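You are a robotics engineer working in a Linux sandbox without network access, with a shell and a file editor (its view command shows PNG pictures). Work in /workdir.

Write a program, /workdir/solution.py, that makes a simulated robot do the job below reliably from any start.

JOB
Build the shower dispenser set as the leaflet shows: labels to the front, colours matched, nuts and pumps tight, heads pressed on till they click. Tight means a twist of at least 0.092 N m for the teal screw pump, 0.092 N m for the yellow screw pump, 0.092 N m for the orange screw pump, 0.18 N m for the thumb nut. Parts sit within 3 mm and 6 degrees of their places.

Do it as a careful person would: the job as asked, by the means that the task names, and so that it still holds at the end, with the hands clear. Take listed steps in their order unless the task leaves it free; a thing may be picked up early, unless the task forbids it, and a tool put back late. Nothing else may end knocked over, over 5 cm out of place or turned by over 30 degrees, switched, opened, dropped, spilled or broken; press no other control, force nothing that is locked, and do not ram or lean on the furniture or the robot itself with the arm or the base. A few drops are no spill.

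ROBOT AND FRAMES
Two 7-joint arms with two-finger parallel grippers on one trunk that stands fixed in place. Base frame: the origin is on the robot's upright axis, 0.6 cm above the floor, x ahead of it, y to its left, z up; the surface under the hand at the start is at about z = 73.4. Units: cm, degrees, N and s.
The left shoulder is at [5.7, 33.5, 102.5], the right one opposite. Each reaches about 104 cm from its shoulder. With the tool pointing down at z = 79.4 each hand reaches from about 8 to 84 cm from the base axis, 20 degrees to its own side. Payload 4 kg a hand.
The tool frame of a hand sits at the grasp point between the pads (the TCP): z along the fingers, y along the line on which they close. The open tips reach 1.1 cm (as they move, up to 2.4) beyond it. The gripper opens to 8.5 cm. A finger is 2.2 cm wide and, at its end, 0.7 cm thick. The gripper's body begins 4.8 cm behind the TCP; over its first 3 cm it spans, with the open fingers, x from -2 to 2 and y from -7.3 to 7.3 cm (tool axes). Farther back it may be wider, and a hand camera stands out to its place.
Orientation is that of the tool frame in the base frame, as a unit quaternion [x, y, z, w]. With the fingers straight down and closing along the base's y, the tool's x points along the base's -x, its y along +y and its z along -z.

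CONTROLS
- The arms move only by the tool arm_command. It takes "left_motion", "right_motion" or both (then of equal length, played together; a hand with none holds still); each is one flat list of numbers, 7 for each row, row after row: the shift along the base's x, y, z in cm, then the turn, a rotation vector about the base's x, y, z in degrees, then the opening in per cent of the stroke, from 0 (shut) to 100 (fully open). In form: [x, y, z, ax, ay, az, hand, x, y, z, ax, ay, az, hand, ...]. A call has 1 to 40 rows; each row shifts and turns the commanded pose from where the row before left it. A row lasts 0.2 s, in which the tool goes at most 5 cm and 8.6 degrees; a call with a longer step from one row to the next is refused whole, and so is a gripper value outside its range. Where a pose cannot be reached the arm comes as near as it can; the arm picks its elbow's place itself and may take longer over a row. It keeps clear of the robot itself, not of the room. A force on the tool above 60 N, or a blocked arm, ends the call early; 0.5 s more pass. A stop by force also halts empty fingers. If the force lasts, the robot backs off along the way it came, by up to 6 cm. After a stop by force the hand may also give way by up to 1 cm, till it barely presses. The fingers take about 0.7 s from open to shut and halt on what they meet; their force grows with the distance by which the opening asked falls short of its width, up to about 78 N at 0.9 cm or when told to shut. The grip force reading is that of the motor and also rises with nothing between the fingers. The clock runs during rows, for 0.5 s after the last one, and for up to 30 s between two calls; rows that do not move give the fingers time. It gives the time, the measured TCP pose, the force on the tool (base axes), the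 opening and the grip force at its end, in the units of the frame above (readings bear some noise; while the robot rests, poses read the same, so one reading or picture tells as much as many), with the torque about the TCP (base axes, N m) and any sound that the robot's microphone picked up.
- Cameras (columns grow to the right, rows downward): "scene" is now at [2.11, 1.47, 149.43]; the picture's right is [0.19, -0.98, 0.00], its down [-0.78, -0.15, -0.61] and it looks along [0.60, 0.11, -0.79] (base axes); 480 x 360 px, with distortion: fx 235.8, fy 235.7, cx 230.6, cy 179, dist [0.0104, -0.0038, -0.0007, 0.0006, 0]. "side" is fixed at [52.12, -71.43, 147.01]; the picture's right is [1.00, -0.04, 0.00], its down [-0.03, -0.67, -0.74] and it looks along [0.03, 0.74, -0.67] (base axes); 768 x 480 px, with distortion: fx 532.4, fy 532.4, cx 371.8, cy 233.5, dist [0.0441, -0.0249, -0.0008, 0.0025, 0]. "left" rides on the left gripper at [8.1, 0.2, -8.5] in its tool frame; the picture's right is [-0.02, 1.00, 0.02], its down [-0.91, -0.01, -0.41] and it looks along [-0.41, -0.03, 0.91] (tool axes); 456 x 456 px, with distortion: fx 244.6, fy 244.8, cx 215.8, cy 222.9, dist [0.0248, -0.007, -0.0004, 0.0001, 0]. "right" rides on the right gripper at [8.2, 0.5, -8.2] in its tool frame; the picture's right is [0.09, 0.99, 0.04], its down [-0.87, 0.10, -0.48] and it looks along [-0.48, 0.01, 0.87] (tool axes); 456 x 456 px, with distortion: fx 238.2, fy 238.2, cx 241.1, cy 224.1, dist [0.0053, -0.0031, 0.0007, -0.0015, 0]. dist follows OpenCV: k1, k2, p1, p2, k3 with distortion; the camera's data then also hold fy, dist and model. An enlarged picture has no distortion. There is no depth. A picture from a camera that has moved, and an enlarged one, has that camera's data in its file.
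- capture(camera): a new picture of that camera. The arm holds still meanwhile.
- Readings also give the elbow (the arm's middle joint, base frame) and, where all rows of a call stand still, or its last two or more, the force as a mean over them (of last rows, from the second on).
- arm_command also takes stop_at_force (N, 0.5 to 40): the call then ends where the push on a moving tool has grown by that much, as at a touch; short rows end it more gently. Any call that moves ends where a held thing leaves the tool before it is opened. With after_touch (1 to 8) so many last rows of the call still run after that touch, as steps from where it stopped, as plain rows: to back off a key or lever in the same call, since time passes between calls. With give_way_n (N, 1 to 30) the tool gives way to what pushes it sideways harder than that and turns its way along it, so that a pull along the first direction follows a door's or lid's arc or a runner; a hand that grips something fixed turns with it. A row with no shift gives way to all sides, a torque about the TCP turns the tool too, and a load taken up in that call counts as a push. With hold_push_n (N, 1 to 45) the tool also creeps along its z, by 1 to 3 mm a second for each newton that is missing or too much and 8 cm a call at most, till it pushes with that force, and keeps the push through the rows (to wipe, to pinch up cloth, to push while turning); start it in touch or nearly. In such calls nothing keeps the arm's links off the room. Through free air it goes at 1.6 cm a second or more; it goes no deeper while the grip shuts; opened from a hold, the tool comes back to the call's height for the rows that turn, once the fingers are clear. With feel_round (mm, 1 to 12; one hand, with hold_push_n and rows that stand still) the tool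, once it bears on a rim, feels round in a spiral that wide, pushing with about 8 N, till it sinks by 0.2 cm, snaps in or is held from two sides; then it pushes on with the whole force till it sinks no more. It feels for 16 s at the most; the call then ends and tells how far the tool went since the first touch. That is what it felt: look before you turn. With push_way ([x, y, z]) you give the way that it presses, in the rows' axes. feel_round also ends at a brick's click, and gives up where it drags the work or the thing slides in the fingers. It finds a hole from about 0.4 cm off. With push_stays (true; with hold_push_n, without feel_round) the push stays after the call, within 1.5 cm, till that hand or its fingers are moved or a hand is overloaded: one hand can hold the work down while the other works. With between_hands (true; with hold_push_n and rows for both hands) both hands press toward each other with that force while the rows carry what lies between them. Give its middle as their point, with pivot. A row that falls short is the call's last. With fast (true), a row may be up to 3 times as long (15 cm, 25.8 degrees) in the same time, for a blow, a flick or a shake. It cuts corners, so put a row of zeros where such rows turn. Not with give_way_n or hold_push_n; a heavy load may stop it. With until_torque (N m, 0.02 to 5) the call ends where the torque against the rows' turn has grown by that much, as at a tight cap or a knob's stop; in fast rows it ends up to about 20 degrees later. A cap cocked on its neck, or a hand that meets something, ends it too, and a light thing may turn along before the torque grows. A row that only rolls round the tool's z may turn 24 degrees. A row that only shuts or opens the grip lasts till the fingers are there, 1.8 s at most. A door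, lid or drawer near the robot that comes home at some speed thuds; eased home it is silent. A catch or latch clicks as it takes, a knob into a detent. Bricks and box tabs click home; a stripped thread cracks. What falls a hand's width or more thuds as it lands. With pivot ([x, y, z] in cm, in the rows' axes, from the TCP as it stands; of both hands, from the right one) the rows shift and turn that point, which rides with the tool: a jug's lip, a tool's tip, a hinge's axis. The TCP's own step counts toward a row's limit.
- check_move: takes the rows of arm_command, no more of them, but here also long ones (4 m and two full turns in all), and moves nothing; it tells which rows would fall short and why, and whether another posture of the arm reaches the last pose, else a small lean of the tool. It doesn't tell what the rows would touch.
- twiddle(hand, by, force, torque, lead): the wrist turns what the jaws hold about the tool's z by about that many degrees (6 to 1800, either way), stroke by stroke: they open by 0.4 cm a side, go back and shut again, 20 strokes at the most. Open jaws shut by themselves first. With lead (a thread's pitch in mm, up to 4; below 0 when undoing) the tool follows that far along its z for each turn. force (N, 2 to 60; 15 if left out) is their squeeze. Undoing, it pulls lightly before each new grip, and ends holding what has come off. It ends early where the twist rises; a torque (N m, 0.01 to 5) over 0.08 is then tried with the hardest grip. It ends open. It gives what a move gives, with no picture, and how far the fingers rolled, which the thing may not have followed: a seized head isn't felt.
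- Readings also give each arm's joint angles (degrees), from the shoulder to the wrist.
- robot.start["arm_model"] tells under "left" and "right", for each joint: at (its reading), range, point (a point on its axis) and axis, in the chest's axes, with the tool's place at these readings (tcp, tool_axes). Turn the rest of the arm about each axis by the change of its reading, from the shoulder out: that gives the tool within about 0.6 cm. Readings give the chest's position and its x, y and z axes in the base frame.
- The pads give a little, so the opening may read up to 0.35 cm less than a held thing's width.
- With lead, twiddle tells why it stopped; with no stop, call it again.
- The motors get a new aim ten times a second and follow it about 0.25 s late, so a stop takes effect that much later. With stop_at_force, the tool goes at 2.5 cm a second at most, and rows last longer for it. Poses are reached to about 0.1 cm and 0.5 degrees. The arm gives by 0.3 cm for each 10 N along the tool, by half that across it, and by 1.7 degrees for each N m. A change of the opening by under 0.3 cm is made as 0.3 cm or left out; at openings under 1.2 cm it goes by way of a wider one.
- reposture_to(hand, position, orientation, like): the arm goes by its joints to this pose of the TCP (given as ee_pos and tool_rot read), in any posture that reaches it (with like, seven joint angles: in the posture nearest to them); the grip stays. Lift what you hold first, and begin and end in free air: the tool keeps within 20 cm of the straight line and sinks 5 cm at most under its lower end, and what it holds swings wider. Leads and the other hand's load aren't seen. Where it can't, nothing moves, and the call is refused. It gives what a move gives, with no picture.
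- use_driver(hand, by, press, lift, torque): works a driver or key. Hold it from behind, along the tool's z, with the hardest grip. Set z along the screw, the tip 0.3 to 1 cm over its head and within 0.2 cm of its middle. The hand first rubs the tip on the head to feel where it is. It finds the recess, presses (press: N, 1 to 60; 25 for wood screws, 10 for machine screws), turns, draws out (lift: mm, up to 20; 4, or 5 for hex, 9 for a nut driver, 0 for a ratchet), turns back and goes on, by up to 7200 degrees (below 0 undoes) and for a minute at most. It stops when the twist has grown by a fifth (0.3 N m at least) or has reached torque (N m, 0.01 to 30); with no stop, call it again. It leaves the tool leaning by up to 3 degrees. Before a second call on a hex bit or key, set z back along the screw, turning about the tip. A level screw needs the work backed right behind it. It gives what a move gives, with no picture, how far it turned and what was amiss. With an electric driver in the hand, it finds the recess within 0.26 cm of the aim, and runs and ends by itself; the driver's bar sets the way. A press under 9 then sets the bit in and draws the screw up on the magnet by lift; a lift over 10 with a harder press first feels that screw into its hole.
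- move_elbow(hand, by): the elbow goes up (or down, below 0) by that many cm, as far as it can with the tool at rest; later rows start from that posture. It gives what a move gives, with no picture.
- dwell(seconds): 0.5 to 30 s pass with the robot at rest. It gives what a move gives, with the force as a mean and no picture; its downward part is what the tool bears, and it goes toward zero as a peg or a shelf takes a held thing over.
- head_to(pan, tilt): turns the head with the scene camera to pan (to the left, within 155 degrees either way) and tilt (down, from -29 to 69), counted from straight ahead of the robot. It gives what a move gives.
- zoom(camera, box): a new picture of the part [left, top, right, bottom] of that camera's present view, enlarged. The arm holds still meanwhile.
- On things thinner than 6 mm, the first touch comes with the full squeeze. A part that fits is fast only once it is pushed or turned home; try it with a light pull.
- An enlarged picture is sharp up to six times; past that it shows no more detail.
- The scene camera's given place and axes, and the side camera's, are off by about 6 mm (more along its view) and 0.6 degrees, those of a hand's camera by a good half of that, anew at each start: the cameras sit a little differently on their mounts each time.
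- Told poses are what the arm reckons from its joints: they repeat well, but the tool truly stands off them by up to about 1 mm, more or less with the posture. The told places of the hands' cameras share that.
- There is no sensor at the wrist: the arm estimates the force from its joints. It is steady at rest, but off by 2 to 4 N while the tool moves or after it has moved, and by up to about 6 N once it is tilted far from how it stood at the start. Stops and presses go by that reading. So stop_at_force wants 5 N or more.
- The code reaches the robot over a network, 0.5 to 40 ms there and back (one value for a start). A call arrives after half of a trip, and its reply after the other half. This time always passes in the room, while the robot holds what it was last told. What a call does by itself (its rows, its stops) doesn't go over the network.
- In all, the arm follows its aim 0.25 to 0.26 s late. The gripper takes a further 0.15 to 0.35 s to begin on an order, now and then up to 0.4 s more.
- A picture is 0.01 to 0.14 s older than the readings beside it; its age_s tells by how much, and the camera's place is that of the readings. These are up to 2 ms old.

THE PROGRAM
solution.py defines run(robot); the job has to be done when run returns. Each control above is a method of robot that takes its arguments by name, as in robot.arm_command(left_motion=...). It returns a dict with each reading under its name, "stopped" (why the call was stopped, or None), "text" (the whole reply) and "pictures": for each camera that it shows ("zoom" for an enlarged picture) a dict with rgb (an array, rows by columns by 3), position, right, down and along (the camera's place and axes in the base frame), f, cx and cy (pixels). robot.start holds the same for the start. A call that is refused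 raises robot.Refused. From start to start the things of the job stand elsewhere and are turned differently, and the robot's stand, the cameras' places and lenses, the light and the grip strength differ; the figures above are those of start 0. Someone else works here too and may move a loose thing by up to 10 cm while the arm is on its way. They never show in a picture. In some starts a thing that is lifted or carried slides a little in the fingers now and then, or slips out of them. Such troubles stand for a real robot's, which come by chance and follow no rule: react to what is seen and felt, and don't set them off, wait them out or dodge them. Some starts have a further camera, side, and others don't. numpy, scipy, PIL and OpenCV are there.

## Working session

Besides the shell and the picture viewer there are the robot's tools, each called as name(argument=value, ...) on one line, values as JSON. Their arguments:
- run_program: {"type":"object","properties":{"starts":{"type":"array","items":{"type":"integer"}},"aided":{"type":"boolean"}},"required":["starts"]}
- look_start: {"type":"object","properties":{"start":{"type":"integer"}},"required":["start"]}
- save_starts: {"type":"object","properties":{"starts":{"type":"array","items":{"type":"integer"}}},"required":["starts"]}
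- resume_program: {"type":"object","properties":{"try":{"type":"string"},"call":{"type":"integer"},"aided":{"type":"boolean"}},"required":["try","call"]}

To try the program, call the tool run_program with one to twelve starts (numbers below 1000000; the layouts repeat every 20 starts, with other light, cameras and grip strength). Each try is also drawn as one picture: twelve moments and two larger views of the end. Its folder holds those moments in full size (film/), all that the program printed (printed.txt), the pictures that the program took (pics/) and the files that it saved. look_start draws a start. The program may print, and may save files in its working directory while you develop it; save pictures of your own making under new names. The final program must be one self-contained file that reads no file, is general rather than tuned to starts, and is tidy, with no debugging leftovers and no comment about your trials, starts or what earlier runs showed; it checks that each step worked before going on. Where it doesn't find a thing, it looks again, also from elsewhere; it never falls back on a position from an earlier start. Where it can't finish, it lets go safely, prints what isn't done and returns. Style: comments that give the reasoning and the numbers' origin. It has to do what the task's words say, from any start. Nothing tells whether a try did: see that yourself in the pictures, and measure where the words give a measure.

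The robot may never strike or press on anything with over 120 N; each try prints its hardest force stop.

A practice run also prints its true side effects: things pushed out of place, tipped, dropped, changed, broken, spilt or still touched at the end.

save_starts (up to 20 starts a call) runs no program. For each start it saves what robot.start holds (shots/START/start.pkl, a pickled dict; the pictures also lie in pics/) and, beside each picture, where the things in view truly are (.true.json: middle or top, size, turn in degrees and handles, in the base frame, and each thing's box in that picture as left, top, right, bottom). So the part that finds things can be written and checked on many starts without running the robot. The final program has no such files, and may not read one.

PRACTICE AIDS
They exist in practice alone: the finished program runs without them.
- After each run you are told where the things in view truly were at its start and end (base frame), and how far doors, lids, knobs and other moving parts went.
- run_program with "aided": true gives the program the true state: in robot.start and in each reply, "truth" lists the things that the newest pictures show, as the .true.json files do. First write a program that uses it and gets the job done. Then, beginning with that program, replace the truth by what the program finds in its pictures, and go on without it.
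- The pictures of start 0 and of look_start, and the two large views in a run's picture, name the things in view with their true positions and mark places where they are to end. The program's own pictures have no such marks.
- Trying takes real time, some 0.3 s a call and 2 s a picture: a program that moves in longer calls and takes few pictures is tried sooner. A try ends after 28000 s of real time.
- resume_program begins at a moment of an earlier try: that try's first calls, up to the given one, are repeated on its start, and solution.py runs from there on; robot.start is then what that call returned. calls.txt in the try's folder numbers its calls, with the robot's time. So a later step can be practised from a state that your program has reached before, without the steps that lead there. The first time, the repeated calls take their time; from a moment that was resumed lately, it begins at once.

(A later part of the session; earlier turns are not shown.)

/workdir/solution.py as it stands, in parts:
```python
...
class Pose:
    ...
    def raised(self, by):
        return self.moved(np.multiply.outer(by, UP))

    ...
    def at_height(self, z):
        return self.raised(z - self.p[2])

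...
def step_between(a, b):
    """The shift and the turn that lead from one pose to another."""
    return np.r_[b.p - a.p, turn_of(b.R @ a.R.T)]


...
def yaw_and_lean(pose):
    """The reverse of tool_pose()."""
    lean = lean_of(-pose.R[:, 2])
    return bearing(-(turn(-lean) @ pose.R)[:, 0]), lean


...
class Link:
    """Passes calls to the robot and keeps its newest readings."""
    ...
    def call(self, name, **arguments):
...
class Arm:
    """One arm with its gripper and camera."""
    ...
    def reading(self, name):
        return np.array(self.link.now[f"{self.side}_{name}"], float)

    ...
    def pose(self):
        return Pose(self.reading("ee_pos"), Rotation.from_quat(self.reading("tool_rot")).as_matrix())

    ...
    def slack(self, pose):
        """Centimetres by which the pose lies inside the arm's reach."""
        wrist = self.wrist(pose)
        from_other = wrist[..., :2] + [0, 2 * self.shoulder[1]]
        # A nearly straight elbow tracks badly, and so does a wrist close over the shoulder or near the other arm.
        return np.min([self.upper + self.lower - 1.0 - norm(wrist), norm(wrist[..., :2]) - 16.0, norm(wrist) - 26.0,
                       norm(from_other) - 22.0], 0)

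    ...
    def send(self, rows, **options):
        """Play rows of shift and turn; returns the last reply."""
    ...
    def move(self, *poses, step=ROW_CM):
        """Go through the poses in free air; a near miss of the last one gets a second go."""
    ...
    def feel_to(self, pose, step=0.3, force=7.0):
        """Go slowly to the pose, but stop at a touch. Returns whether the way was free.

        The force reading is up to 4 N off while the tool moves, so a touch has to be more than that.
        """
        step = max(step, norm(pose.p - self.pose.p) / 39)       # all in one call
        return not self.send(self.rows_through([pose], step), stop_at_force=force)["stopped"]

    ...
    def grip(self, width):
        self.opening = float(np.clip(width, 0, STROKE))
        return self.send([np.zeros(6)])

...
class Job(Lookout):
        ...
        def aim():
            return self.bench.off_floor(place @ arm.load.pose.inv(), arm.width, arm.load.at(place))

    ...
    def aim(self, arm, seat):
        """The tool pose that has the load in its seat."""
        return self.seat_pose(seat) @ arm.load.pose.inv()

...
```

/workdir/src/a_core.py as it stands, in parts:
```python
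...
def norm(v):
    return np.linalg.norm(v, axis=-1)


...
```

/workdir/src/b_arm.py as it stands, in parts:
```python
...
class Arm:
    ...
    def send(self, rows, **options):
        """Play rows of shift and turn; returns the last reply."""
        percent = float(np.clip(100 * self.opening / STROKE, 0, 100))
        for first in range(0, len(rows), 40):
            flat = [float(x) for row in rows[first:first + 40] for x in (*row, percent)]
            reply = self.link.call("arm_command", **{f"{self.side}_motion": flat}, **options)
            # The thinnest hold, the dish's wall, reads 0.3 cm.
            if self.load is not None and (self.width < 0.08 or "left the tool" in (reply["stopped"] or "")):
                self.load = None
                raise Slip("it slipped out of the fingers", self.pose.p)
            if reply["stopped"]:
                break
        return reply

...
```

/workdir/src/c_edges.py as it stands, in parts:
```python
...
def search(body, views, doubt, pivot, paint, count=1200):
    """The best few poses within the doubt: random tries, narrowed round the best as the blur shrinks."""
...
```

View /workdir/runs/036_start207/film.png

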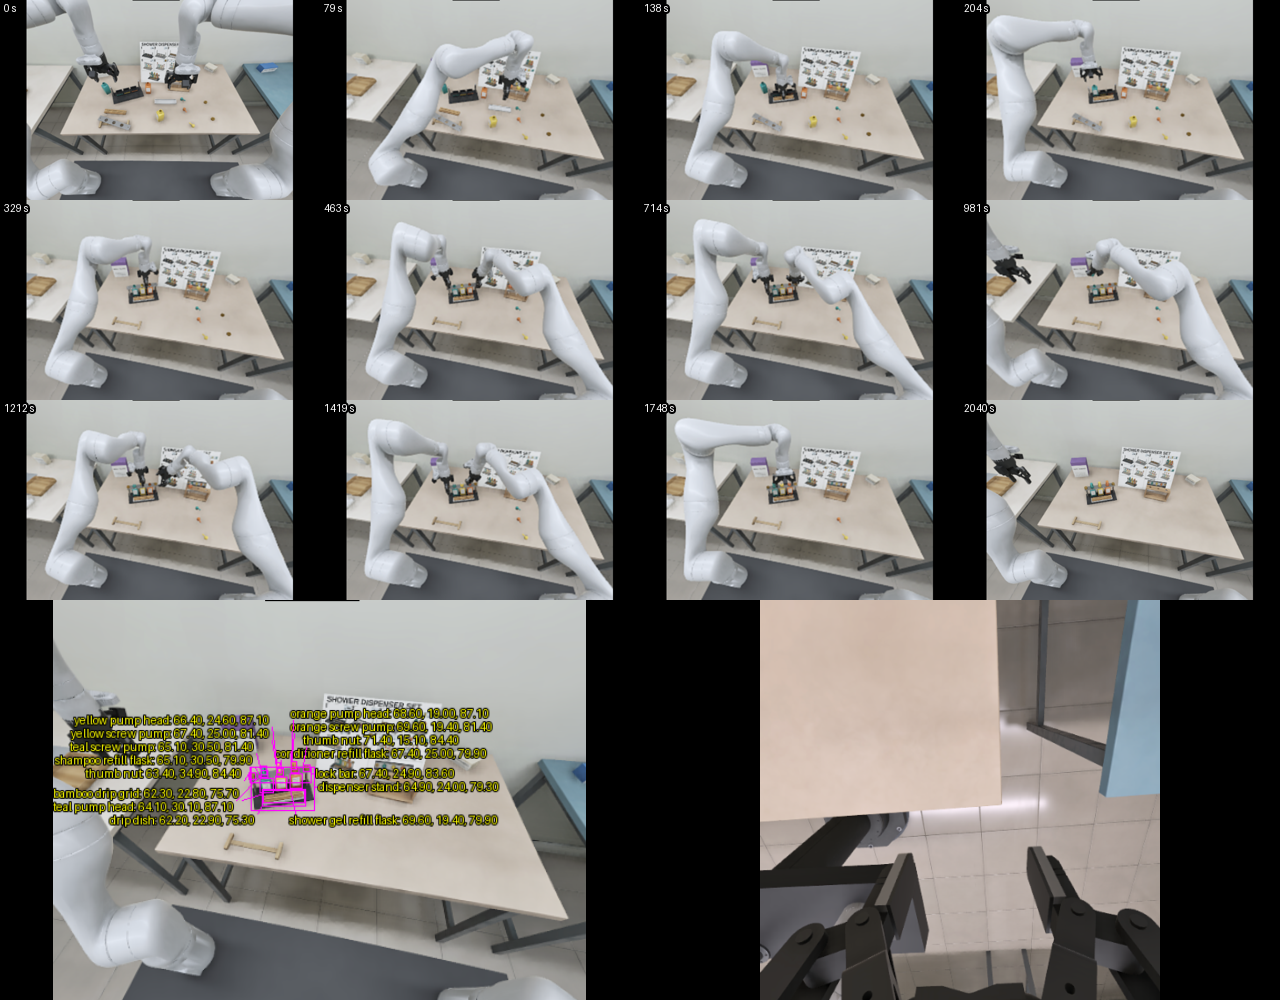

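```bash
cd /workdir; grep -n "head_to\|reposture" runs/036_start207/calls.txt; ls runs/036_start207/film; awk '$1>1000 && $1<1180' runs/036_start207/calls.txt | sed 's/arm_command/A/; s/ s / /' | tr '\n' ';'
```

```text
8:8 8.8 s reposture_to
11:11 16.5 s head_to
236:236 375.6 s reposture_to
1188:1188 1742.8 s head_to
1208:1208 1783.8 s reposture_to
1237:1237 1816.3 s head_to
1278:1278 1904.5 s reposture_to
00_0s.png
01_79s.png
02_138s.png
03_204s.png
04_329s.png
05_463s.png
06_714s.png
07_981s.png
08_1212s.png
09_1419s.png
10_1748s.png
11_2040s.png
1001 1532.0 A;1002 1533.3 A;1003 1534.4 A;1004 1535.3 A;1005 1536.2 A;1006 1537.3 A;1007 1538.6 A;1008 1539.7 A;1009 1540.6 A;1010 1541.5 A;1011 1542.6 A;1012 1544.2 A;1013 1545.3 A;1014 1546.2 A;1015 1547.1 A;1016 1548.2 A;1017 1549.7 A;1018 1550.4 A;1019 1551.1 A;1020 1552.0 A;1021 1552.9 A;1022 1553.8 A;1023 1554.9 A;1024 1556.2 A;1025 1557.5 A;1026 1558.5 A;1027 1559.4 A;1028 1560.5 A;1029 1562.0 A;1030 1562.7 A;1031 1563.6 A;1032 1564.5 A;1033 1565.4 A;1034 1566.5 A;1035 1567.9 A;1036 1568.6 A;1037 1569.6 A;1038 1570.5 A;1039 1571.4 A;1040 1572.5 A;1041 1573.8 A;1042 1574.9 A;1043 1575.8 A;1044 1576.7 A;1045 1578.0 A;1046 1579.5 A;1047 1581.1 A;1048 1582.1 A;1049 1583.0 A;1050 1584.1 A;1051 1585.5 A;1052 1586.4 A;1053 1587.3 A;1054 1588.2 A;1055 1589.3 A;1056 1590.7 A;1057 1591.8 A;1058 1592.7 A;1059 1593.6 A;1060 1594.7 A;1061 1596.0 A;1062 1597.2 A;1063 1598.1 A;1064 1599.2 A;1065 1600.1 A;1066 1601.2 A;1067 1602.1 A;1068 1603.0 A;1069 1604.4 A;1070 1605.8 A;1071 1606.5 A;1072 1607.2 A;1073 1608.9 A;1074 1609.8 A;1075 1610.7 A;1076 1612.0 A;1077 1613.3 A;1078 1614.4 A;1079 1615.3 A;1080 1616.2 A;1081 1617.3 A;1082 1618.7 A;1083 1619.8 A;1084 1620.7 A;1085 1621.6 A;1086 1622.7 A;1087 1624.0 A;1088 1625.2 A;1089 1626.0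 A;1090 1627.0 A;1091 1628.1 A;1092 1629.4 A;1093 1630.5 A;1094 1631.4 A;1095 1632.3 A;1096 1633.7 A;1097 1635.0 A;1098 1636.1 A;1099 1637.0 A;1100 1637.9 A;1101 1639.3 A;1102 1640.7 A;1103 1641.8 A;1104 1642.7 A;1105 1643.6 A;1106 1645.0 A;1107 1646.5 A;1108 1648.2 A;1109 1649.1 A;1110 1650.2 A;1111 1651.4 A;1112 1652.5 A;1113 1653.5 A;1114 1654.6 A;1115 1655.6 A;1116 1656.3 A;1117 1657.4 A;1118 1658.3 A;1119 1659.8 A;1120 1660.8 A;1121 1661.7 A;1122 1662.6 A;1123 1663.7 A;1124 1664.6 A;1125 1665.3 A;1126 1666.0 A;1127 1667.1 A;1128 1668.0 A;1129 1669.1 A;1130 1669.8 A;1131 1670.9 A;1132 1671.6 A;1133 1672.3 A;1134 1673.0 A;1135 1673.8 A;1136 1676.0 A;1137 1680.4 A;1138 1682.5 A;1139 1683.6 A;1140 1684.9 A;1141 1684.9 zoom;1142 1684.9 zoom;1143 1684.9 zoom;1144 1684.9 zoom;1145 1688.7 A;1146 1688.8 zoom;1147 1690.6 A;1148 1690.6 zoom;1149 1692.3 A;1150 1693.0 A;1151 1693.7 A;1152 1695.0 A;1153 1696.9 A;1154 1698.1 A;1155 1699.6 A;1156 1706.3 A;1157 1706.3 zoom;1158 1706.6 zoom;1159 1706.6 zoom;1160 1709.1 A;1161 1709.8 A;1162 1710.5 A;1163 1711.3 A;1164 1712.2 A;1165 1714.8 A;1166 1714.8 zoom;1167 1716.1 A;1168 1717.0 A;1169 1717.9 A;1170 1718.8 A;1171 1719.7 A;1172 1720.6 A;1173 1721.5 A;1174 1722.4 A;1175 1723.3 A;1176 1724.7 A;1177 1726.0 A;1178 1726.0 zoom;1179 1726.4 zoom;
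```

```bash
cd /workdir; python - <<'E'
import glob,json,os
fs=sorted(glob.glob('runs/036_start207/pics/*.json'),key=lambda f:int(os.path.basename(f).split('_')[0]))
print(len(fs)); print(json.load(open(fs[-1])))
for f in fs[-150:-60]:
    d=json.load(open(f)); print(os.path.basename(f)[:-10],[round(x,1) for x in d['position']],end=' | ')
E
```

```text
200
{'position': [75.89, 9.14, 102.41], 'right': [-0.901, -0.429, 0.0648], 'down': [-0.3731, 0.8422, 0.3891], 'along': [-0.2215, 0.3264, -0.919], 'f': 1368.7, 'cx': 129.9, 'cy': -121.5, 'age_s': 0.036}
149 [35.7, -7.5, 102.4] | 151 [35.9, -7.3, 95.8] | 161 [71.3, 15.2, 95.4] | 162 [71.3, 15.2, 95.4] | 163 [71.3, 15.2, 95.4] | 175 [71.2, 15.1, 102.4] | 176 [71.2, 15.1, 102.4] | 178 [56.8, 18.9, 102.4] | 179 [56.8, 18.9, 102.4] | 183 [49.1, -11.3, 102.4] | 185 [68.1, -2.6, 102.4] | 187 [69.1, -3.1, 95.8] | 196 [73.1, 9.5, 95.2] | 197 [73.1, 9.5, 95.3] | 198 [73.1, 9.5, 95.3] | 210 [73.0, 9.3, 102.3] | 211 [73.0, 9.3, 102.3] | 213 [58.7, 13.3, 102.3] | 214 [58.7, 13.3, 102.3] | 216 [35.6, 17.7, 102.5] | 218 [36.3, 16.9, 87.5] | 227 [72.1, 12.3, 97.3] | 228 [72.1, 12.3, 97.3] | 229 [72.1, 12.3, 97.3] | 237 [72.1, 12.2, 102.3] | 238 [72.1, 12.2, 102.3] | 240 [80.2, 23.5, 102.3] | 241 [80.2, 23.5, 102.3] | 243 [58.2, -39.3, 106.0] | 245 [58.7, -39.2, 90.2] | 255 [65.3, 33.2, 100.8] | 256 [65.3, 33.2, 100.8] | 257 [65.3, 33.2, 100.8] | 269 [58.8, 39.9, 97.3] | 379 [63.1, 42.0, 102.3] | 380 [63.1, 42.0, 102.3] | 383 [75.7, 37.8, 102.4] | 384 [75.7, 37.8, 102.4] | 386 [44.8, -42.6, 105.0] | 388 [45.8, -43.8, 89.5] | 396 [73.3, 9.4, 100.1] | 397 [73.3, 9.4, 100.1] | 398 [73.3, 9.4, 100.1] | 408 [73.5, 16.8, 100.0] | 660 [72.7, 16.3, 105.1] | 661 [72.7, 16.3, 105.1] | 662 [72.7, 16.3, 105.1] | 663 [72.7, 16.3, 105.1] | 665 [72.8, -25.4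, 105.9] | 667 [72.9, -25.3, 101.7] | 676 [66.9, 29.2, 109.6] | 677 [66.9, 29.2, 109.6] | 678 [66.9, 29.2, 109.6] | 694 [60.9, 35.8, 99.8] | 784 [62.1, 21.4, 102.3] | 785 [62.1, 21.4, 102.3] | 787 [75.6, 21.3, 102.4] | 788 [75.6, 21.3, 102.4] | 792 [75.3, -18.8, 105.5] | 794 [75.3, -18.9, 101.5] | 802 [70.0, 25.1, 109.3] | 803 [70.0, 25.1, 109.3] | 804 [70.0, 25.1, 109.3] | 820 [63.5, 30.6, 99.8] | 925 [70.5, 31.6, 102.4] | 926 [70.5, 31.6, 102.4] | 928 [80.1, 23.6, 102.3] | 929 [80.1, 23.6, 102.3] | 932 [74.6, -11.6, 105.6] | 934 [74.6, -11.6, 101.4] | 942 [72.3, 18.9, 109.3] | 943 [72.3, 18.9, 109.3] | 944 [72.3, 18.9, 109.3] | 956 [72.4, 21.0, 102.4] | 1199 [73.2, 20.0, 105.2] | 1200 [73.2, 20.0, 105.2] | 1201 [73.2, 20.0, 105.2] | 1202 [73.2, 20.0, 105.2] | 1204 [61.7, -18.5, 105.6] | 1206 [62.0, -18.6, 90.6] | 1215 [68.4, 30.3, 103.2] | 1216 [68.4, 30.3, 103.1] | 1217 [68.4, 30.3, 103.1] | 1224 [68.2, 30.5, 101.4] | 1236 [68.0, 30.2, 101.3] | 1237 [68.0, 30.2, 101.3] | 1238 [68.0, 30.2, 101.3] | 1247 [2.1, 1.4, 149.5] | 1248 [2.1, 1.4, 149.5] | 1249 [2.1, 1.4, 149.5] | 
```

```bash
cd /workdir; python - <<'E'
import cv2,numpy as np
ims=[cv2.imread(f'runs/036_start207/pics/{k}_zoom.png') for k in (1215,1217,1224,1236,1238,1237)]
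cv2.imwrite('/tmp/a.png',np.vstack([np.hstack(ims[:3]),np.hstack(ims[3:])]))
E
awk '$1>1175 && $1<1200' runs/036_start207/calls.txt | sed 's/arm_command/A/; s/ s / /' | tr '\n' ';'
```

```text
1176 1724.7 A;1177 1726.0 A;1178 1726.0 zoom;1179 1726.4 zoom;1180 1726.4 zoom;1181 1728.5 A;1182 1730.2 A;1183 1731.5 A;1184 1733.4 A;1185 1734.5 A;1186 1736.4 A;1187 1741.8 A;1188 1742.8 head_to;1189 1742.8 zoom;1190 1742.8 zoom;1191 1742.8 zoom;1192 1742.8 zoom;1193 1742.9 zoom;1194 1742.9 zoom;1195 1748.4 A;1196 1748.4 zoom;1197 1751.9 A;1198 1751.9 zoom;1199 1755.4 A;
```

View /tmp/a.png

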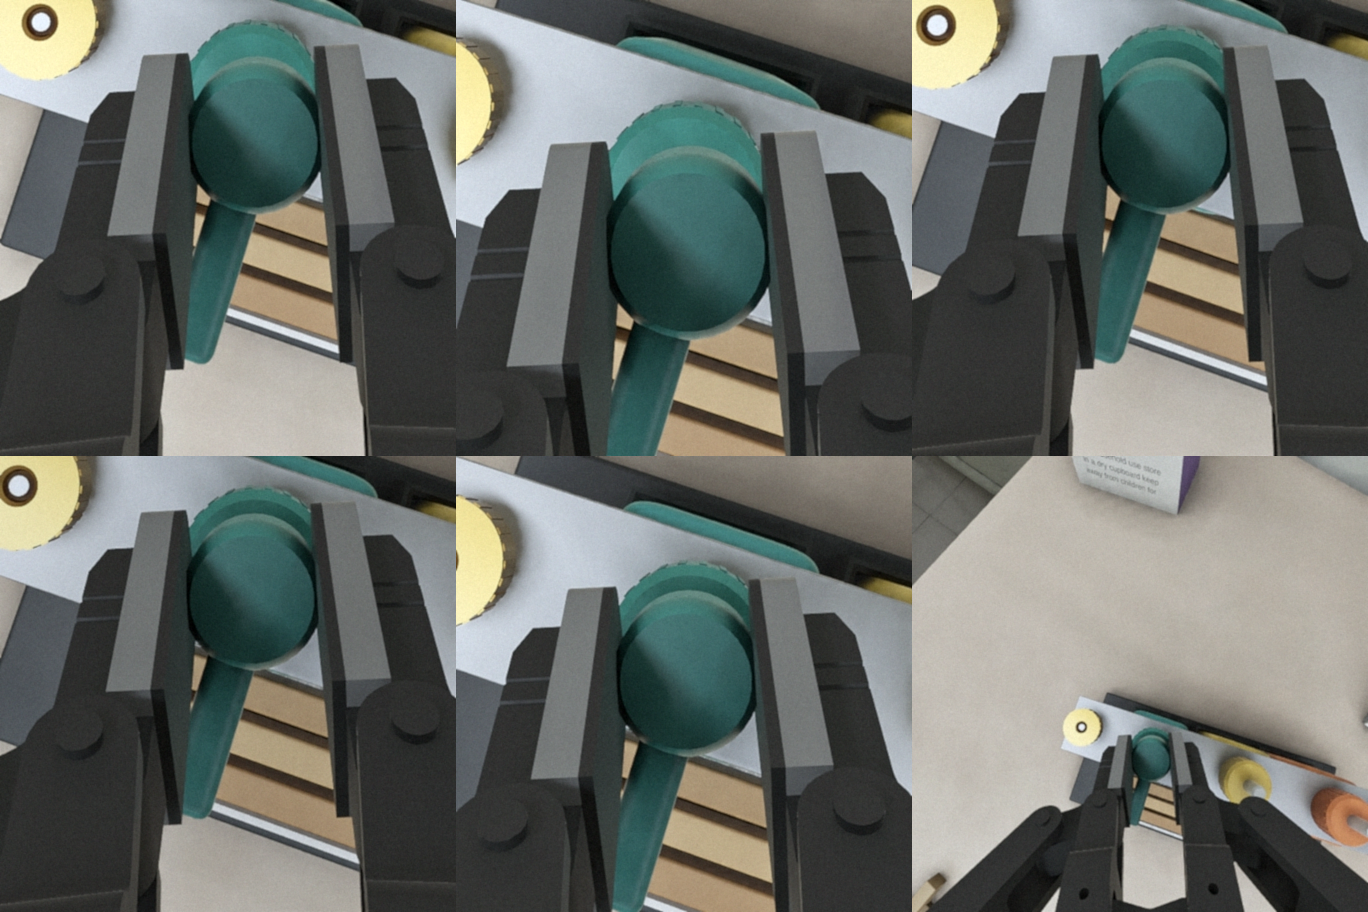

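```bash
cd /workdir; cat > dev/p207.py <<'E'
import pickle
np.set_printoptions(precision=2,suppress=True,linewidth=200)
def run(robot):
    now=dict(robot.start); st=pickle.load(open('/workdir/runs/038_start210/rec.pkl','rb'))[0]
    robot.start.update(st); link=Link(robot); link.now.update({k:v for k,v in now.items() if k!='pictures'})
    arm=Arm(link,'right'); call=Link.call
    def rec(self,name,**a):
        r=call(self,name,**a)
        odd=[l for l in r['text'].split('\n') if not l.startswith(('t:','left_','right_','chest','head pan','left joints'))]
        print(np.array(a['right_motion']).reshape(-1,7).sum(0)[:3],r['right_ee_pos'],'F',r['right_contact_force'],'M',r['right_moment'],r['right_grip_width'],r.get('heard'),odd); return r
    Link.call=rec
    print(arm.pose.p,yaw_and_lean(arm.pose),arm.slack(arm.pose),arm.reading('joint angles'),arm.reading('contact_force'))
    above=arm.pose; aim=above.raised(-1.33)
    arm.opening=0
    arm.feel_to(aim,0.1,5)
    start, sent, clicked = arm.pose.p, np.zeros(3), False
    while not clicked and arm.reading("contact_force")[2] < 44 and sent[2] > -6:
        shift = np.r_[aim.p[:2] - arm.pose.p[:2], -0.4]
        reply = arm.send([np.r_[shift, 0, 0, 0] / 2] * 2)
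        sent, clicked = sent + shift, "snap" in reply.get("heard", "")
        if reply["stopped"]: break
    else:
        arm.send([np.r_[arm.pose.p - start - sent, 0, 0, 0] / 5] * 5)
    print(arm.reading('joint angles'))
    if not clicked:
        arm.feel_to(arm.pose.at_height(above.p[2] + 1.1), 0.5, 20)
        try: arm.move(above,step=1)
        except Setback as e: print(e)
E
cat src/*.py dev/p207.py > solution.py; python -c "import solution"
```

```text
(no output)
```

resume_program(try="036_start207", call=1164)

```text
start 207: the program ran to its end; ended at 1728 s after 14 calls; force stops 0; side effects: disp teal head is still touched; picture: runs/039_start207/film.png
truly, at the start (base frame, cm): dispenser stand middle [65.5, 22.4, 79.3], turned -71.0 degrees; shampoo refill flask middle [68.6, 39.5, 79.0], turned 138.0 degrees; conditioner refill flask middle [43.7, -3.3, 79.0], turned -154.0 degrees; shower gel refill flask middle [68.8, 5.6, 79.0], turned -91.0 degrees; lock bar middle [39.7, 28.3, 75.4], turned 71.0 degrees; drip dish middle [58.5, -7.9, 74.4], turned 90.0 degrees; bamboo drip grid middle [49.0, 29.3, 74.4], turned -95.0 degrees; thumb nut middle [58.1, -38.7, 74.3], turned -44.0 degrees; thumb nut middle [43.5, -40.2, 74.3], turned -112.0 degrees; teal screw pump middle [72.4, -25.7, 80.8], turned -103.0 degrees; yellow screw pump middle [73.1, -19.8, 80.8], turned 52.0 degrees; orange screw pump middle [73.8, -13.8, 80.8], turned 10.0 degrees; teal pump head middle [60.3, -21.6, 74.6], turned -40.0 degrees; yellow pump head middle [38.7, -24.8, 74.6], turned 139.0 degrees; orange pump head middle [50.4, -21.9, 74.6], turned -71.0 degrees; lock bar rest middle [39.3, 28.2, 74.5], turned -92.0 degrees
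truly, at the end (base frame, cm): dispenser stand middle [65.5, 22.4, 79.3], turned -71.0 degrees; shampoo refill flask middle [66.1, 28.9, 80.0], turned -71.0 degrees; conditioner refill flask middle [68.1, 23.3, 79.9], turned -72.0 degrees; shower gel refill flask middle [70.0, 17.6, 79.9], turned -72.0 degrees; lock bar middle [68.1, 23.2, 83.6], turned 109.0 degrees; drip dish middle [62.8, 21.5, 75.3], turned 109.0 degrees; bamboo drip grid middle [62.9, 21.5, 75.7], turned -71.0 degrees; thumb nut middle [64.6, 33.4, 84.4], turned 94.0 degrees; thumb nut middle [71.6, 13.2, 84.4], turned 8.0 degrees; teal screw pump middle [66.1, 28.8, 81.5], turned 73.0 degrees; yellow screw pump middle [68.1, 23.3, 81.4], turned -105.0 degrees; orange screw pump middle [70.0, 17.6, 81.4], turned 154.0 degrees; teal pump head middle [65.2, 28.5, 87.6], turned -71.0 degrees; yellow pump head middle [38.7, -24.8, 74.6], turned 139.0 degrees; orange pump head middle [50.4, -21.9, 74.6], turned -71.0 degrees; lock bar rest middle [39.3, 28.2, 74.5], turned -92.0 degrees
-0.08, -0.34, -0.1] 2.04 None ["right joints allow a turn about the tool's z of: [180.0, -180.0]"]
[-0.02 -0.03 -0.4 ] [65.64, 28.45, 89.66] F [-0.5, 0.5, 7.6] M [-0.1, -0.35, -0.08] 2.04 None ["right joints allow a turn about the tool's z of: [180.0, -180.0]"]
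[ 0.02 -0.04 -0.4 ] [65.65, 28.45, 89.61] F [-0.8, 0.5, 9.9] M [-0.09, -0.3, -0.11] 2.04 None ["right joints allow a turn about the tool's z of: [180.0, -180.0]"]
[ 0.01 -0.04 -0.4 ] [65.68, 28.46, 89.6] F [-1.7, -0.5, 13.5] M [-0.08, -0.32, -0.1] 2.04 None ["right joints allow a turn about the tool's z of: [180.0, -190.0]"]
[-0.02 -0.05 -0.4 ] [65.68, 28.45, 89.58] F [-2.0, -0.9, 16.3] M [-0.06, -0.28, -0.1] 2.04 None ["right joints allow a turn about the tool's z of: [180.0, -190.0]"]
[-0.02 -0.04 -0.4 ] [65.67, 28.46, 89.56] F [-2.2, -1.1, 18.9] M [-0.05, -0.29, -0.09] 2.04 None ["right joints allow a turn about the tool's z of: [180.0, -190.0]"]
[-0.01 -0.05 -0.4 ] [65.7, 28.46, 89.44] F [-3.1, -2.4, 22.4] M [-0.12, -0.15, -0.08] 2.04 None ["right joints allow a turn about the tool's z of: [180.0, -190.0]"]
[-0.04 -0.05 -0.4 ] [65.66, 28.44, 89.42] F [-2.7, -1.4, 25.1] M [-0.1, -0.17, -0.07] 2.04 None ["right joints allow a turn about the tool's z of: [180.0, -190.0]"]
[ 0.   -0.03 -0.4 ] [65.68, 28.48, 89.32] F [-3.5, -2.8, 28.1] M [-0.08, -0.14, -0.08] 2.04 None ["right joints allow a turn about the tool's z of: [180.0, -190.0]"]
[-0.02 -0.07 -0.4 ] [65.72, 28.49, 89.33] F [-0.7, -0.7, 3.3] M [-0.18, -0.03, -0.05] 2.04 None ["right joints allow a turn about the tool's z of: [180.0, -190.0]", 'stops so far: 1', 'stopped in row 2 (right hand): the arm was blocked; the commanded pose is now the measured one']
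[ 53.   66.1  24.3  32.7 -22.2  51.9   0.4]
[0.   0.   1.99] [65.62, 28.37, 89.51] F [0.3, 1.5, -5.5] M [-0.05, -0.02, -0.04] 2.04 None ["right joints allow a turn about the tool's z of: [180.0, -190.0]", 'stops so far: 1']
[0.04 0.04 0.71] [65.63, 28.38, 89.53] F [0.7, 3.1, -6.0] M [0.04, 0.05, -0.02] 2.04 None ["right joints allow a turn about the tool's z of: [180.0, -180.0]", 'stops so far: 1']
[0.03 0.03 0.69] [65.68, 28.37, 89.49] F [-0.1, 1.1, -4.8] M [-0.08, -0.07, 0.05] 2.04 None ["right joints allow a turn about the tool's z of: [180.0, -180.0]", 'stops so far: 2', 'stopped in row 3 (right hand): the arm was blocked; the commanded pose is now the measured one']
the right arm was stopped: stopped in row 3 (right hand): the arm was blocked; the commanded pose is now the measured one
```

```bash
cd /workdir; cut -c1-260 runs/039_start207/printed.txt | head -4; cat runs/039_start207/calls.txt | tail -15; grep -h "^   press" runs/0[23]*/log.txt | awk '{print $2}' | sort | uniq -c; grep -h "snap" runs/0[23]*/log.txt | grep -o "F \[[^]]*\]" | tr -d '],[' | awk '{print int($4)}' | sort -n | uniq -c | tr '\n' ';'; echo; grep -l "blocked" runs/*/log.txt; grep -h "blocked" runs/0[23]*/log.txt | cut -c1-260 | head
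```

```text
[65.66 28.41 90.22] (np.float64(-139.9831857234976), array([ 18.51, -22.73,   0.  ])) 0.04890370712621461 [ 51.6  68.7  25.7  23.4 -22.5  60.6  -2. ] [-0.8  0.9  0.2]
[ 0.    0.   -1.33] [65.71, 28.44, 89.73] F [-0.7, 0.3, 2.3] M [-0.05, -0.25, -0.08] 2.04 None ["right joints allow a turn about the tool's z of: [180.0, -180.0]", "stopped in row 10 (right hand): the force on the tool changed by as much as was asked; the comm
[-0.05 -0.03 -0.4 ] [65.68, 28.44, 89.72] F [-0.5, 0.9, 4.7] M [-0.08, -0.34, -0.1] 2.04 None ["right joints allow a turn about the tool's z of: [180.0, -180.0]"]
[-0.02 -0.03 -0.4 ] [65.64, 28.45, 89.66] F [-0.5, 0.5, 7.6] M [-0.1, -0.35, -0.08] 2.04 None ["right joints allow a turn about the tool's z of: [180.0, -180.0]"]
1164 1712.2 s arm_command
1165 1714.7 s arm_command
1166 1715.6 s arm_command
1167 1716.5 s arm_command
1168 1717.4 s arm_command
1169 1718.3 s arm_command
1170 1719.2 s arm_command
1171 1720.1 s arm_command
1172 1721.0 s arm_command
1173 1721.9 s arm_command
1174 1722.8 s arm_command
1175 1724.2 s arm_command
1176 1725.6 s arm_command
1177 1726.7 s arm_command
1178 1728.3 s arm_command
      1 False
     79 True
      4 1;      1 2;      1 3;      2 4;      4 5;      6 6;      4 7;      5 8;      6 9;      1 10;      2 11;      5 12;      2 14;      3 15;      2 16;      3 17;      1 18;      1 19;      3 20;      1 21;      3 22;      4 23;      3 24;      1 25;      2 26;      3 27;      4 28;      1 29;      2 32;
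runs/024_start107/log.txt
   #1058 t=1746 arm_command {'stop_at_force': 20} r [64.88, 27.93, 87.66] F [4.3, -0.6, -7.2] M [0.51, 0.06, 0.39] w 2.71 40.5 stops so far: 1 | stopped in row 20 (right hand): the arm was blocked; the commanded pose is now the measured one
   #1062 t=1750 arm_command {} r [64.04, 27.34, 87.68] F [3.8, 1.0, -8.3] M [0.35, 0.03, 0.31] w 2.71 41.3 stops so far: 2 | stopped in row 11 (right hand): the arm was blocked; the commanded pose is now the measured one
teal pump: the right arm was stopped: stopped in row 11 (right hand): the arm was blocked; the commanded pose is now the measured one
DONE ['bamboo grid: it does not sit right', 'bamboo grid: the fingers did not close on it squarely', 'teal pump: it does not go in', 'teal pump: it does not go in', 'teal pump: it does not go in', 'teal pump: it does not go in', 'teal pump: the right arm was s
```

```bash
cd /workdir; python - <<'E'
import glob,re
for d in sorted(glob.glob('runs/036_*')+glob.glob('runs/02[4-9]*')+glob.glob('runs/03[0-3]*')):
    L=[l.split() for l in open(d+'/calls.txt')]
    if len(L)<700: continue
    t=[float(l[1]) for l in L]; s=''
    for k in range(1,len(L)):
        dt=t[k]-t[k-1]
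        s+='z' if L[k][3]=='zoom' else 'p' if 0.85<dt<1.05 else 'e' if 1.35<dt<1.65 else 'a'
    print(d,[len(m.group(1))+1 for m in re.finditer(r'[ae]z[aep](p+)e',s[-330:])])
E
cat > dev/p207b.py <<'E'
import pickle
np.set_printoptions(precision=2,suppress=True,linewidth=200)
def run(robot):
    now=dict(robot.start); st=pickle.load(open('/workdir/runs/038_start210/rec.pkl','rb'))[0]
    robot.start.update(st); link=Link(robot); link.now.update({k:v for k,v in now.items() if k!='pictures'})
    arm=Arm(link,'right'); call=Link.call
    def rec(self,name,**a):
        r=call(self,name,**a)
        odd=[l for l in r['text'].split('\n') if not l.startswith(('t:','left_','right_','chest','head pan','left joints','right joints'))]
        print(r['t'],np.array(a['right_motion']).reshape(-1,7).sum(0)[:3],a.get('hold_push_n'),r['right_ee_pos'],'F',r['right_contact_force'],'lean %.1f'%(180-arm.pose.tilt),r.get('heard'),odd); return r
    Link.call=rec
    above=arm.pose; aim=above.raised(-1.33)
    arm.opening=0
    arm.feel_to(aim,0.1,5)
    for force in range(8,45,4):
        shift = np.r_[aim.p[:2] - arm.pose.p[:2], 0]
        reply = arm.send([np.r_[shift, 0, 0, 0] / 6] * 6, hold_push_n=force, push_way=[0,0,-1], push_stays=True)
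        if "snap" in reply.get("heard", "") or reply['stopped']: break
    arm.send([np.zeros(6)]*3)
    arm.send([np.r_[0,0,0.02,0,0,0]]*3)
    arm.grip(3)
E
cat src/*.py dev/p207b.py > solution.py; python -c "import solution"
```

```text
runs/024_start104 [2]
runs/024_start105 []
runs/024_start107 []
runs/024_start110 []
runs/024_start113 []
runs/024_start118 []
runs/026_start113 []
runs/027_start105 [3, 4, 4]
runs/029_start124 []
runs/029_start127 [6, 5, 5]
runs/029_start130 [3, 3, 3]
runs/029_start133 [3, 3, 3]
runs/029_start137 []
runs/029_start138 []
runs/030_start137 []
runs/031_start140 [2, 2, 3]
runs/031_start144 [6, 2, 7, 2, 6]
runs/031_start147 [5, 5, 5]
runs/031_start156 [2, 2, 3]
runs/031_start157 [7]
runs/031_start158 [6, 6, 7]
runs/032_start137 [4, 7, 4]
runs/032_start140 [8, 2, 2, 2]
runs/032_start156 [2, 2, 3]
runs/032_start164 [3, 2]
runs/032_start167 [3, 3]
runs/032_start178 []
runs/033_start161 [4]
runs/033_start165 [4, 3, 2]
runs/033_start172 [3, 2]
runs/033_start178 [5, 7, 5]
runs/036_start200 [2, 2, 3]
runs/036_start201 [6, 5]
runs/036_start202 [7, 6, 7]
runs/036_start203 [7, 7, 7]
runs/036_start204 [7, 7, 6]
runs/036_start205 [2, 2, 2]
runs/036_start206 [7, 7, 6]
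runs/036_start207 [9, 7, 7, 7]
runs/036_start208 [5, 6, 7]
runs/036_start209 [5, 5, 6]
```

resume_program(try="036_start207", call=1164)

```text
start 207: the program ran to its end; ended at 1731 s after 11 calls; force stops 0; side effects: the hand isn't clear of disp teal head; picture: runs/040_start207/film.png
truly, at the start (base frame, cm): dispenser stand middle [65.5, 22.4, 79.3], turned -71.0 degrees; shampoo refill flask middle [68.6, 39.5, 79.0], turned 138.0 degrees; conditioner refill flask middle [43.7, -3.3, 79.0], turned -154.0 degrees; shower gel refill flask middle [68.8, 5.6, 79.0], turned -91.0 degrees; lock bar middle [39.7, 28.3, 75.4], turned 71.0 degrees; drip dish middle [58.5, -7.9, 74.4], turned 90.0 degrees; bamboo drip grid middle [49.0, 29.3, 74.4], turned -95.0 degrees; thumb nut middle [58.1, -38.7, 74.3], turned -44.0 degrees; thumb nut middle [43.5, -40.2, 74.3], turned -112.0 degrees; teal screw pump middle [72.4, -25.7, 80.8], turned -103.0 degrees; yellow screw pump middle [73.1, -19.8, 80.8], turned 52.0 degrees; orange screw pump middle [73.8, -13.8, 80.8], turned 10.0 degrees; teal pump head middle [60.3, -21.6, 74.6], turned -40.0 degrees; yellow pump head middle [38.7, -24.8, 74.6], turned 139.0 degrees; orange pump head middle [50.4, -21.9, 74.6], turned -71.0 degrees; lock bar rest middle [39.3, 28.2, 74.5], turned -92.0 degrees
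truly, at the end (base frame, cm): dispenser stand middle [65.6, 22.4, 79.3], turned -71.0 degrees; shampoo refill flask middle [66.2, 29.0, 79.9], turned -71.0 degrees; conditioner refill flask middle [68.1, 23.3, 79.9], turned -73.0 degrees; shower gel refill flask middle [70.1, 17.6, 79.9], turned -72.0 degrees; lock bar middle [68.2, 23.2, 83.6], turned 109.0 degrees; drip dish middle [62.8, 21.5, 75.3], turned 109.0 degrees; bamboo drip grid middle [62.9, 21.5, 75.7], turned -71.0 degrees; thumb nut middle [64.7, 33.4, 84.4], turned 94.0 degrees; thumb nut middle [71.6, 13.2, 84.4], turned 8.0 degrees; teal screw pump middle [66.2, 29.0, 81.4], turned 73.0 degrees; yellow screw pump middle [68.1, 23.3, 81.4], turned -105.0 degrees; orange screw pump middle [70.1, 17.6, 81.4], turned 154.0 degrees; teal pump head middle [65.2, 28.6, 87.5], turned -71.0 degrees; yellow pump head middle [38.7, -24.8, 74.6], turned 139.0 degrees; orange pump head middle [50.4, -21.9, 74.6], turned -71.0 degrees; lock bar rest middle [39.3, 28.2, 74.5], turned -92.0 degrees
1714.8 [ 0.    0.   -1.33] None [65.69, 28.45, 89.74] F [-0.5, -0.2, 2.0] lean 29.7 None ["stopped in row 10 (right hand): the force on the tool changed by as much as was asked; the commanded pose now lies on the row's line, as far along as the tool got"]
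1716.5 [-0.03 -0.04  0.  ] 8 [65.63, 28.45, 89.68] F [-0.5, 0.1, 6.3] lean 30.4 None []
1718.2 [ 0.03 -0.04  0.  ] 12 [65.68, 28.46, 89.59] F [-1.8, -0.5, 11.4] lean 30.6 None []
1719.9 [-0.02 -0.05  0.  ] 16 [65.7, 28.48, 89.57] F [-2.7, -1.5, 15.6] lean 30.9 None []
1721.6 [-0.04 -0.07  0.  ] 20 [65.7, 28.47, 89.54] F [-2.7, -1.4, 19.0] lean 31.2 None []
1723.3 [-0.04 -0.06  0.  ] 24 [65.68, 28.46, 89.43] F [-3.8, -2.2, 22.2] lean 31.5 None []
1725.0 [-0.02 -0.05  0.  ] 28 [65.71, 28.47, 89.39] F [-5.4, -3.3, 26.9] lean 32.0 None []
1727.2 [-0.05 -0.06  0.  ] 32 [65.72, 28.46, 89.35] F [-1.7, 0.6, 1.8] lean 32.2 None ['stops so far: 1', 'stopped in row 6 (right hand): the arm was blocked; the commanded pose is now the measured one']
1728.3 [0. 0. 0.] None [65.73, 28.46, 89.35] F [-2.4, 0.2, 2.2] lean 32.2 None ['stops so far: 1']
1729.4 [0.   0.   0.06] None [65.72, 28.45, 89.36] F [-0.8, 1.3, 0.3] lean 32.3 None ['stops so far: 1']
1730.5 [0. 0. 0.] None [65.76, 28.52, 89.28] F [-0.6, 0.6, -0.8] lean 32.3 None ['stops so far: 1']
```

```bash
cd /workdir; python - <<'E'
import glob,json,re,numpy as np
for s in range(20):
    T=None
    for f in glob.glob(f'shots/{s}/pics/*.true.json'):
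        d=json.load(open(f)); d=d if isinstance(d,list) else d.get('things',d)
        for t in d:
            if 'stand' in t['name']: T=t
    c=np.array(T['centre'][:2]); y=np.radians(T['yaw']); X=np.array([np.cos(y),np.sin(y)]); Y=np.array([-X[1],X[0]])
    print(s,c,[tuple(int(np.linalg.norm(c+k*6*X+2.7*Y-[5.7,sy])) for sy in (33.5,-33.5)) for k in (-1,0,1)])
for d in sorted(glob.glob('runs/02[7-9]*')+glob.glob('runs/03[0-3]*')):
    try: L=open(d+'/log.txt').read().split('\n')
    except: continue
    out=[]
    for i,l in enumerate(L):
        if 'snap' in l and l.strip().startswith('#'):
            m=re.search(r'#(\d+).* ([lr]) \[(.*?)\] F \[(.*?)\]',l); p=eval(m[3]); F=eval(m[4])
            prev=[x for x in L[max(0,i-8):i] if x.strip().startswith('#')]
            n=int(m[1])-int(re.search(r'#(\d+)',prev[-1])[1])-1 if prev else -1
            out.append('r%.0f n%d F%.0f'%(np.hypot(p[0]-5.7,p[1]-(33.5 if m[2]=='l' else -33.5)),n,F[2]))
    if out: print(d,out)
E
```

```text
0 [64.5 10.3] [(56, 68), (61, 74), (66, 79)]
1 [49.   5.4] [(45, 55), (49, 59), (54, 64)]
2 [54.9  2.4] [(58, 54), (55, 58), (53, 63)]
3 [57.5 -5.4] [(60, 62), (66, 61), (71, 61)]
4 [61.1 13.1] [(65, 73), (59, 70), (53, 66)]
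5 [59.3  7. ] [(63, 64), (58, 64), (53, 65)]
6 [48.2  9.2] [(48, 66), (51, 62), (54, 58)]
7 [65.5 22.4] [(60, 86), (63, 84), (66, 82)]
8 [50.5 12.8] [(43, 60), (47, 65), (52, 70)]
9 [57.2 -4.6] [(63, 64), (66, 61), (69, 58)]
10 [45.1 -1.3] [(45, 49), (51, 53), (56, 56)]
11 [51.2 12.7] [(50, 71), (52, 66), (54, 62)]
12 [61.6  7.6] [(62, 75), (64, 71), (66, 67)]
13 [49.7  5.4] [(52, 65), (54, 60), (57, 55)]
14 [46.8  5. ] [(50, 62), (52, 58), (55, 53)]
15 [52.5 21.1] [(47, 77), (50, 74), (54, 71)]
16 [53.6  0. ] [(52, 54), (56, 59), (61, 65)]
17 [61.5  3.5] [(69, 70), (64, 65), (59, 60)]
18 [60.8 22.6] [(50, 77), (56, 80), (62, 84)]
19 [59.2 13.7] [(56, 65), (54, 69), (52, 73)]
runs/027_start105 ['r63 n3 F9', 'r58 n4 F18', 'r67 n4 F12']
runs/029_start127 ['r61 n6 F23', 'r63 n5 F18', 'r66 n5 F17']
runs/029_start130 ['r46 n3 F12', 'r53 n3 F10', 'r56 n3 F9']
runs/029_start133 ['r53 n3 F8', 'r61 n3 F10', 'r58 n3 F8']
runs/031_start140 ['r57 n2 F2', 'r63 n2 F1', 'r69 n3 F7']
runs/031_start144 ['r66 n6 F21', 'r59 n7 F27', 'r53 n6 F27']
runs/031_start147 ['r86 n5 F12', 'r63 n5 F16', 'r66 n5 F15']
runs/031_start156 ['r52 n2 F5', 'r57 n2 F7', 'r67 n3 F8']
runs/031_start157 ['r71 n7 F23', 'r66 n6 F20', 'r60 n7 F28']
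runs/031_start158 ['r50 n6 F29', 'r56 n6 F26', 'r63 n7 F28']
runs/032_start137 ['r71 n4 F12', 'r65 n7 F25', 'r60 n4 F12']
runs/032_start140 ['r57 n-1 F1', 'r57 n2 F2', 'r63 n2 F3', 'r68 n2 F3']
runs/032_start156 ['r52 n2 F5', 'r57 n2 F5', 'r64 n3 F5']
runs/032_start164 ['r66 n-1 F11', 'r59 n3 F11', 'r53 n2 F6']
runs/032_start167 ['r62 n3 F8', 'r64 n4 F12', 'r67 n3 F5']
runs/033_start161 ['r45 n4 F16', 'r65 n0 F25']
runs/033_start165 ['r64 n4 F15', 'r64 n3 F10', 'r53 n2 F6']
runs/033_start172 ['r63 n3 F6', 'r68 n2 F6']
runs/033_start178 ['r49 n5 F20', 'r56 n7 F32', 'r62 n5 F15']
```

```bash
cd /workdir; python - <<'E'
s=open('dev/p207b.py').read()
a=s.index("    for force in range")
open('dev/p207c.py','w').write(s[:a]+'''    reply = arm.send([np.zeros(6)] * 15, hold_push_n=42, push_way=[0,0,-1])
    arm.send([np.zeros(6)]*3)
    arm.send([np.r_[0,0,0.02,0,0,0]]*3)
    arm.grip(3)
''')
E
cat src/*.py dev/p207c.py > solution.py; python -c "import solution"
```

```text
(no output)
```

resume_program(try="036_start207", call=1164)

```text
start 207: the program ran to its end; ended at 1723 s after 5 calls; force stops 0; side effects: the hand isn't clear of disp teal head; picture: runs/041_start207/film.png
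truly, at the start (base frame, cm): dispenser stand middle [65.5, 22.4, 79.3], turned -71.0 degrees; shampoo refill flask middle [68.6, 39.5, 79.0], turned 138.0 degrees; conditioner refill flask middle [43.7, -3.3, 79.0], turned -154.0 degrees; shower gel refill flask middle [68.8, 5.6, 79.0], turned -91.0 degrees; lock bar middle [39.7, 28.3, 75.4], turned 71.0 degrees; drip dish middle [58.5, -7.9, 74.4], turned 90.0 degrees; bamboo drip grid middle [49.0, 29.3, 74.4], turned -95.0 degrees; thumb nut middle [58.1, -38.7, 74.3], turned -44.0 degrees; thumb nut middle [43.5, -40.2, 74.3], turned -112.0 degrees; teal screw pump middle [72.4, -25.7, 80.8], turned -103.0 degrees; yellow screw pump middle [73.1, -19.8, 80.8], turned 52.0 degrees; orange screw pump middle [73.8, -13.8, 80.8], turned 10.0 degrees; teal pump head middle [60.3, -21.6, 74.6], turned -40.0 degrees; yellow pump head middle [38.7, -24.8, 74.6], turned 139.0 degrees; orange pump head middle [50.4, -21.9, 74.6], turned -71.0 degrees; lock bar rest middle [39.3, 28.2, 74.5], turned -92.0 degrees
truly, at the end (base frame, cm): dispenser stand middle [65.6, 22.4, 79.3], turned -71.0 degrees; shampoo refill flask middle [66.1, 28.9, 79.9], turned -71.0 degrees; conditioner refill flask middle [68.1, 23.3, 79.9], turned -73.0 degrees; shower gel refill flask middle [70.1, 17.6, 79.9], turned -72.0 degrees; lock bar middle [68.2, 23.2, 83.6], turned 109.0 degrees; drip dish middle [62.8, 21.5, 75.3], turned 109.0 degrees; bamboo drip grid middle [62.9, 21.5, 75.7], turned -71.0 degrees; thumb nut middle [64.7, 33.4, 84.4], turned 94.0 degrees; thumb nut middle [71.6, 13.2, 84.4], turned 8.0 degrees; teal screw pump middle [66.1, 28.9, 81.4], turned 73.0 degrees; yellow screw pump middle [68.1, 23.3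, 81.4], turned -105.0 degrees; orange screw pump middle [70.1, 17.6, 81.4], turned 154.0 degrees; teal pump head middle [65.2, 28.7, 87.8], turned -70.0 degrees; yellow pump head middle [38.7, -24.8, 74.6], turned 139.0 degrees; orange pump head middle [50.4, -21.9, 74.6], turned -71.0 degrees; lock bar rest middle [39.3, 28.2, 74.5], turned -92.0 degrees
1714.8 [ 0.    0.   -1.33] None [65.69, 28.45, 89.74] F [-0.5, -0.2, 2.0] lean 29.7 None ["stopped in row 10 (right hand): the force on the tool changed by as much as was asked; the commanded pose now lies on the row's line, as far along as the tool got"]
1718.8 [0. 0. 0.] 42 [66.02, 28.64, 89.56] F [-3.9, -1.4, 3.1] lean 32.4 None ['stops so far: 1', 'stopped in row 15 (right hand): the arm was blocked; the commanded pose is now the measured one']
1719.9 [0. 0. 0.] None [66.04, 28.65, 89.57] F [-3.6, -1.9, 3.3] lean 32.4 None ['stops so far: 1']
1721.0 [0.   0.   0.06] None [66.04, 28.66, 89.57] F [-3.6, -1.8, 3.3] lean 32.4 None ['stops so far: 1']
1723.0 [0. 0. 0.] None [65.93, 28.59, 89.54] F [-0.4, 1.0, -0.2] lean 32.4 None ['stops so far: 1']
```

```bash
cd /workdir; python - <<'E'
s=open('dev/p207b.py').read()
a=s.index("    for force in range")
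s=s[:a].replace("'lean %.1f'","r['right_moment'],'lean %.1f'")
open('dev/p207c.py','w').write(s+'''    for k in range(14):
        row=step_between(arm.pose,aim); row[2]=-0.4 if k<7 else -0.15
        reply = arm.send([row/2] * 2)
        if "snap" in reply.get("heard", "") or reply['stopped']: break
    arm.send([np.zeros(6)]*3)
''')
E
cat src/*.py dev/p207c.py > solution.py; python -c "import solution"
```

```text
(no output)
```

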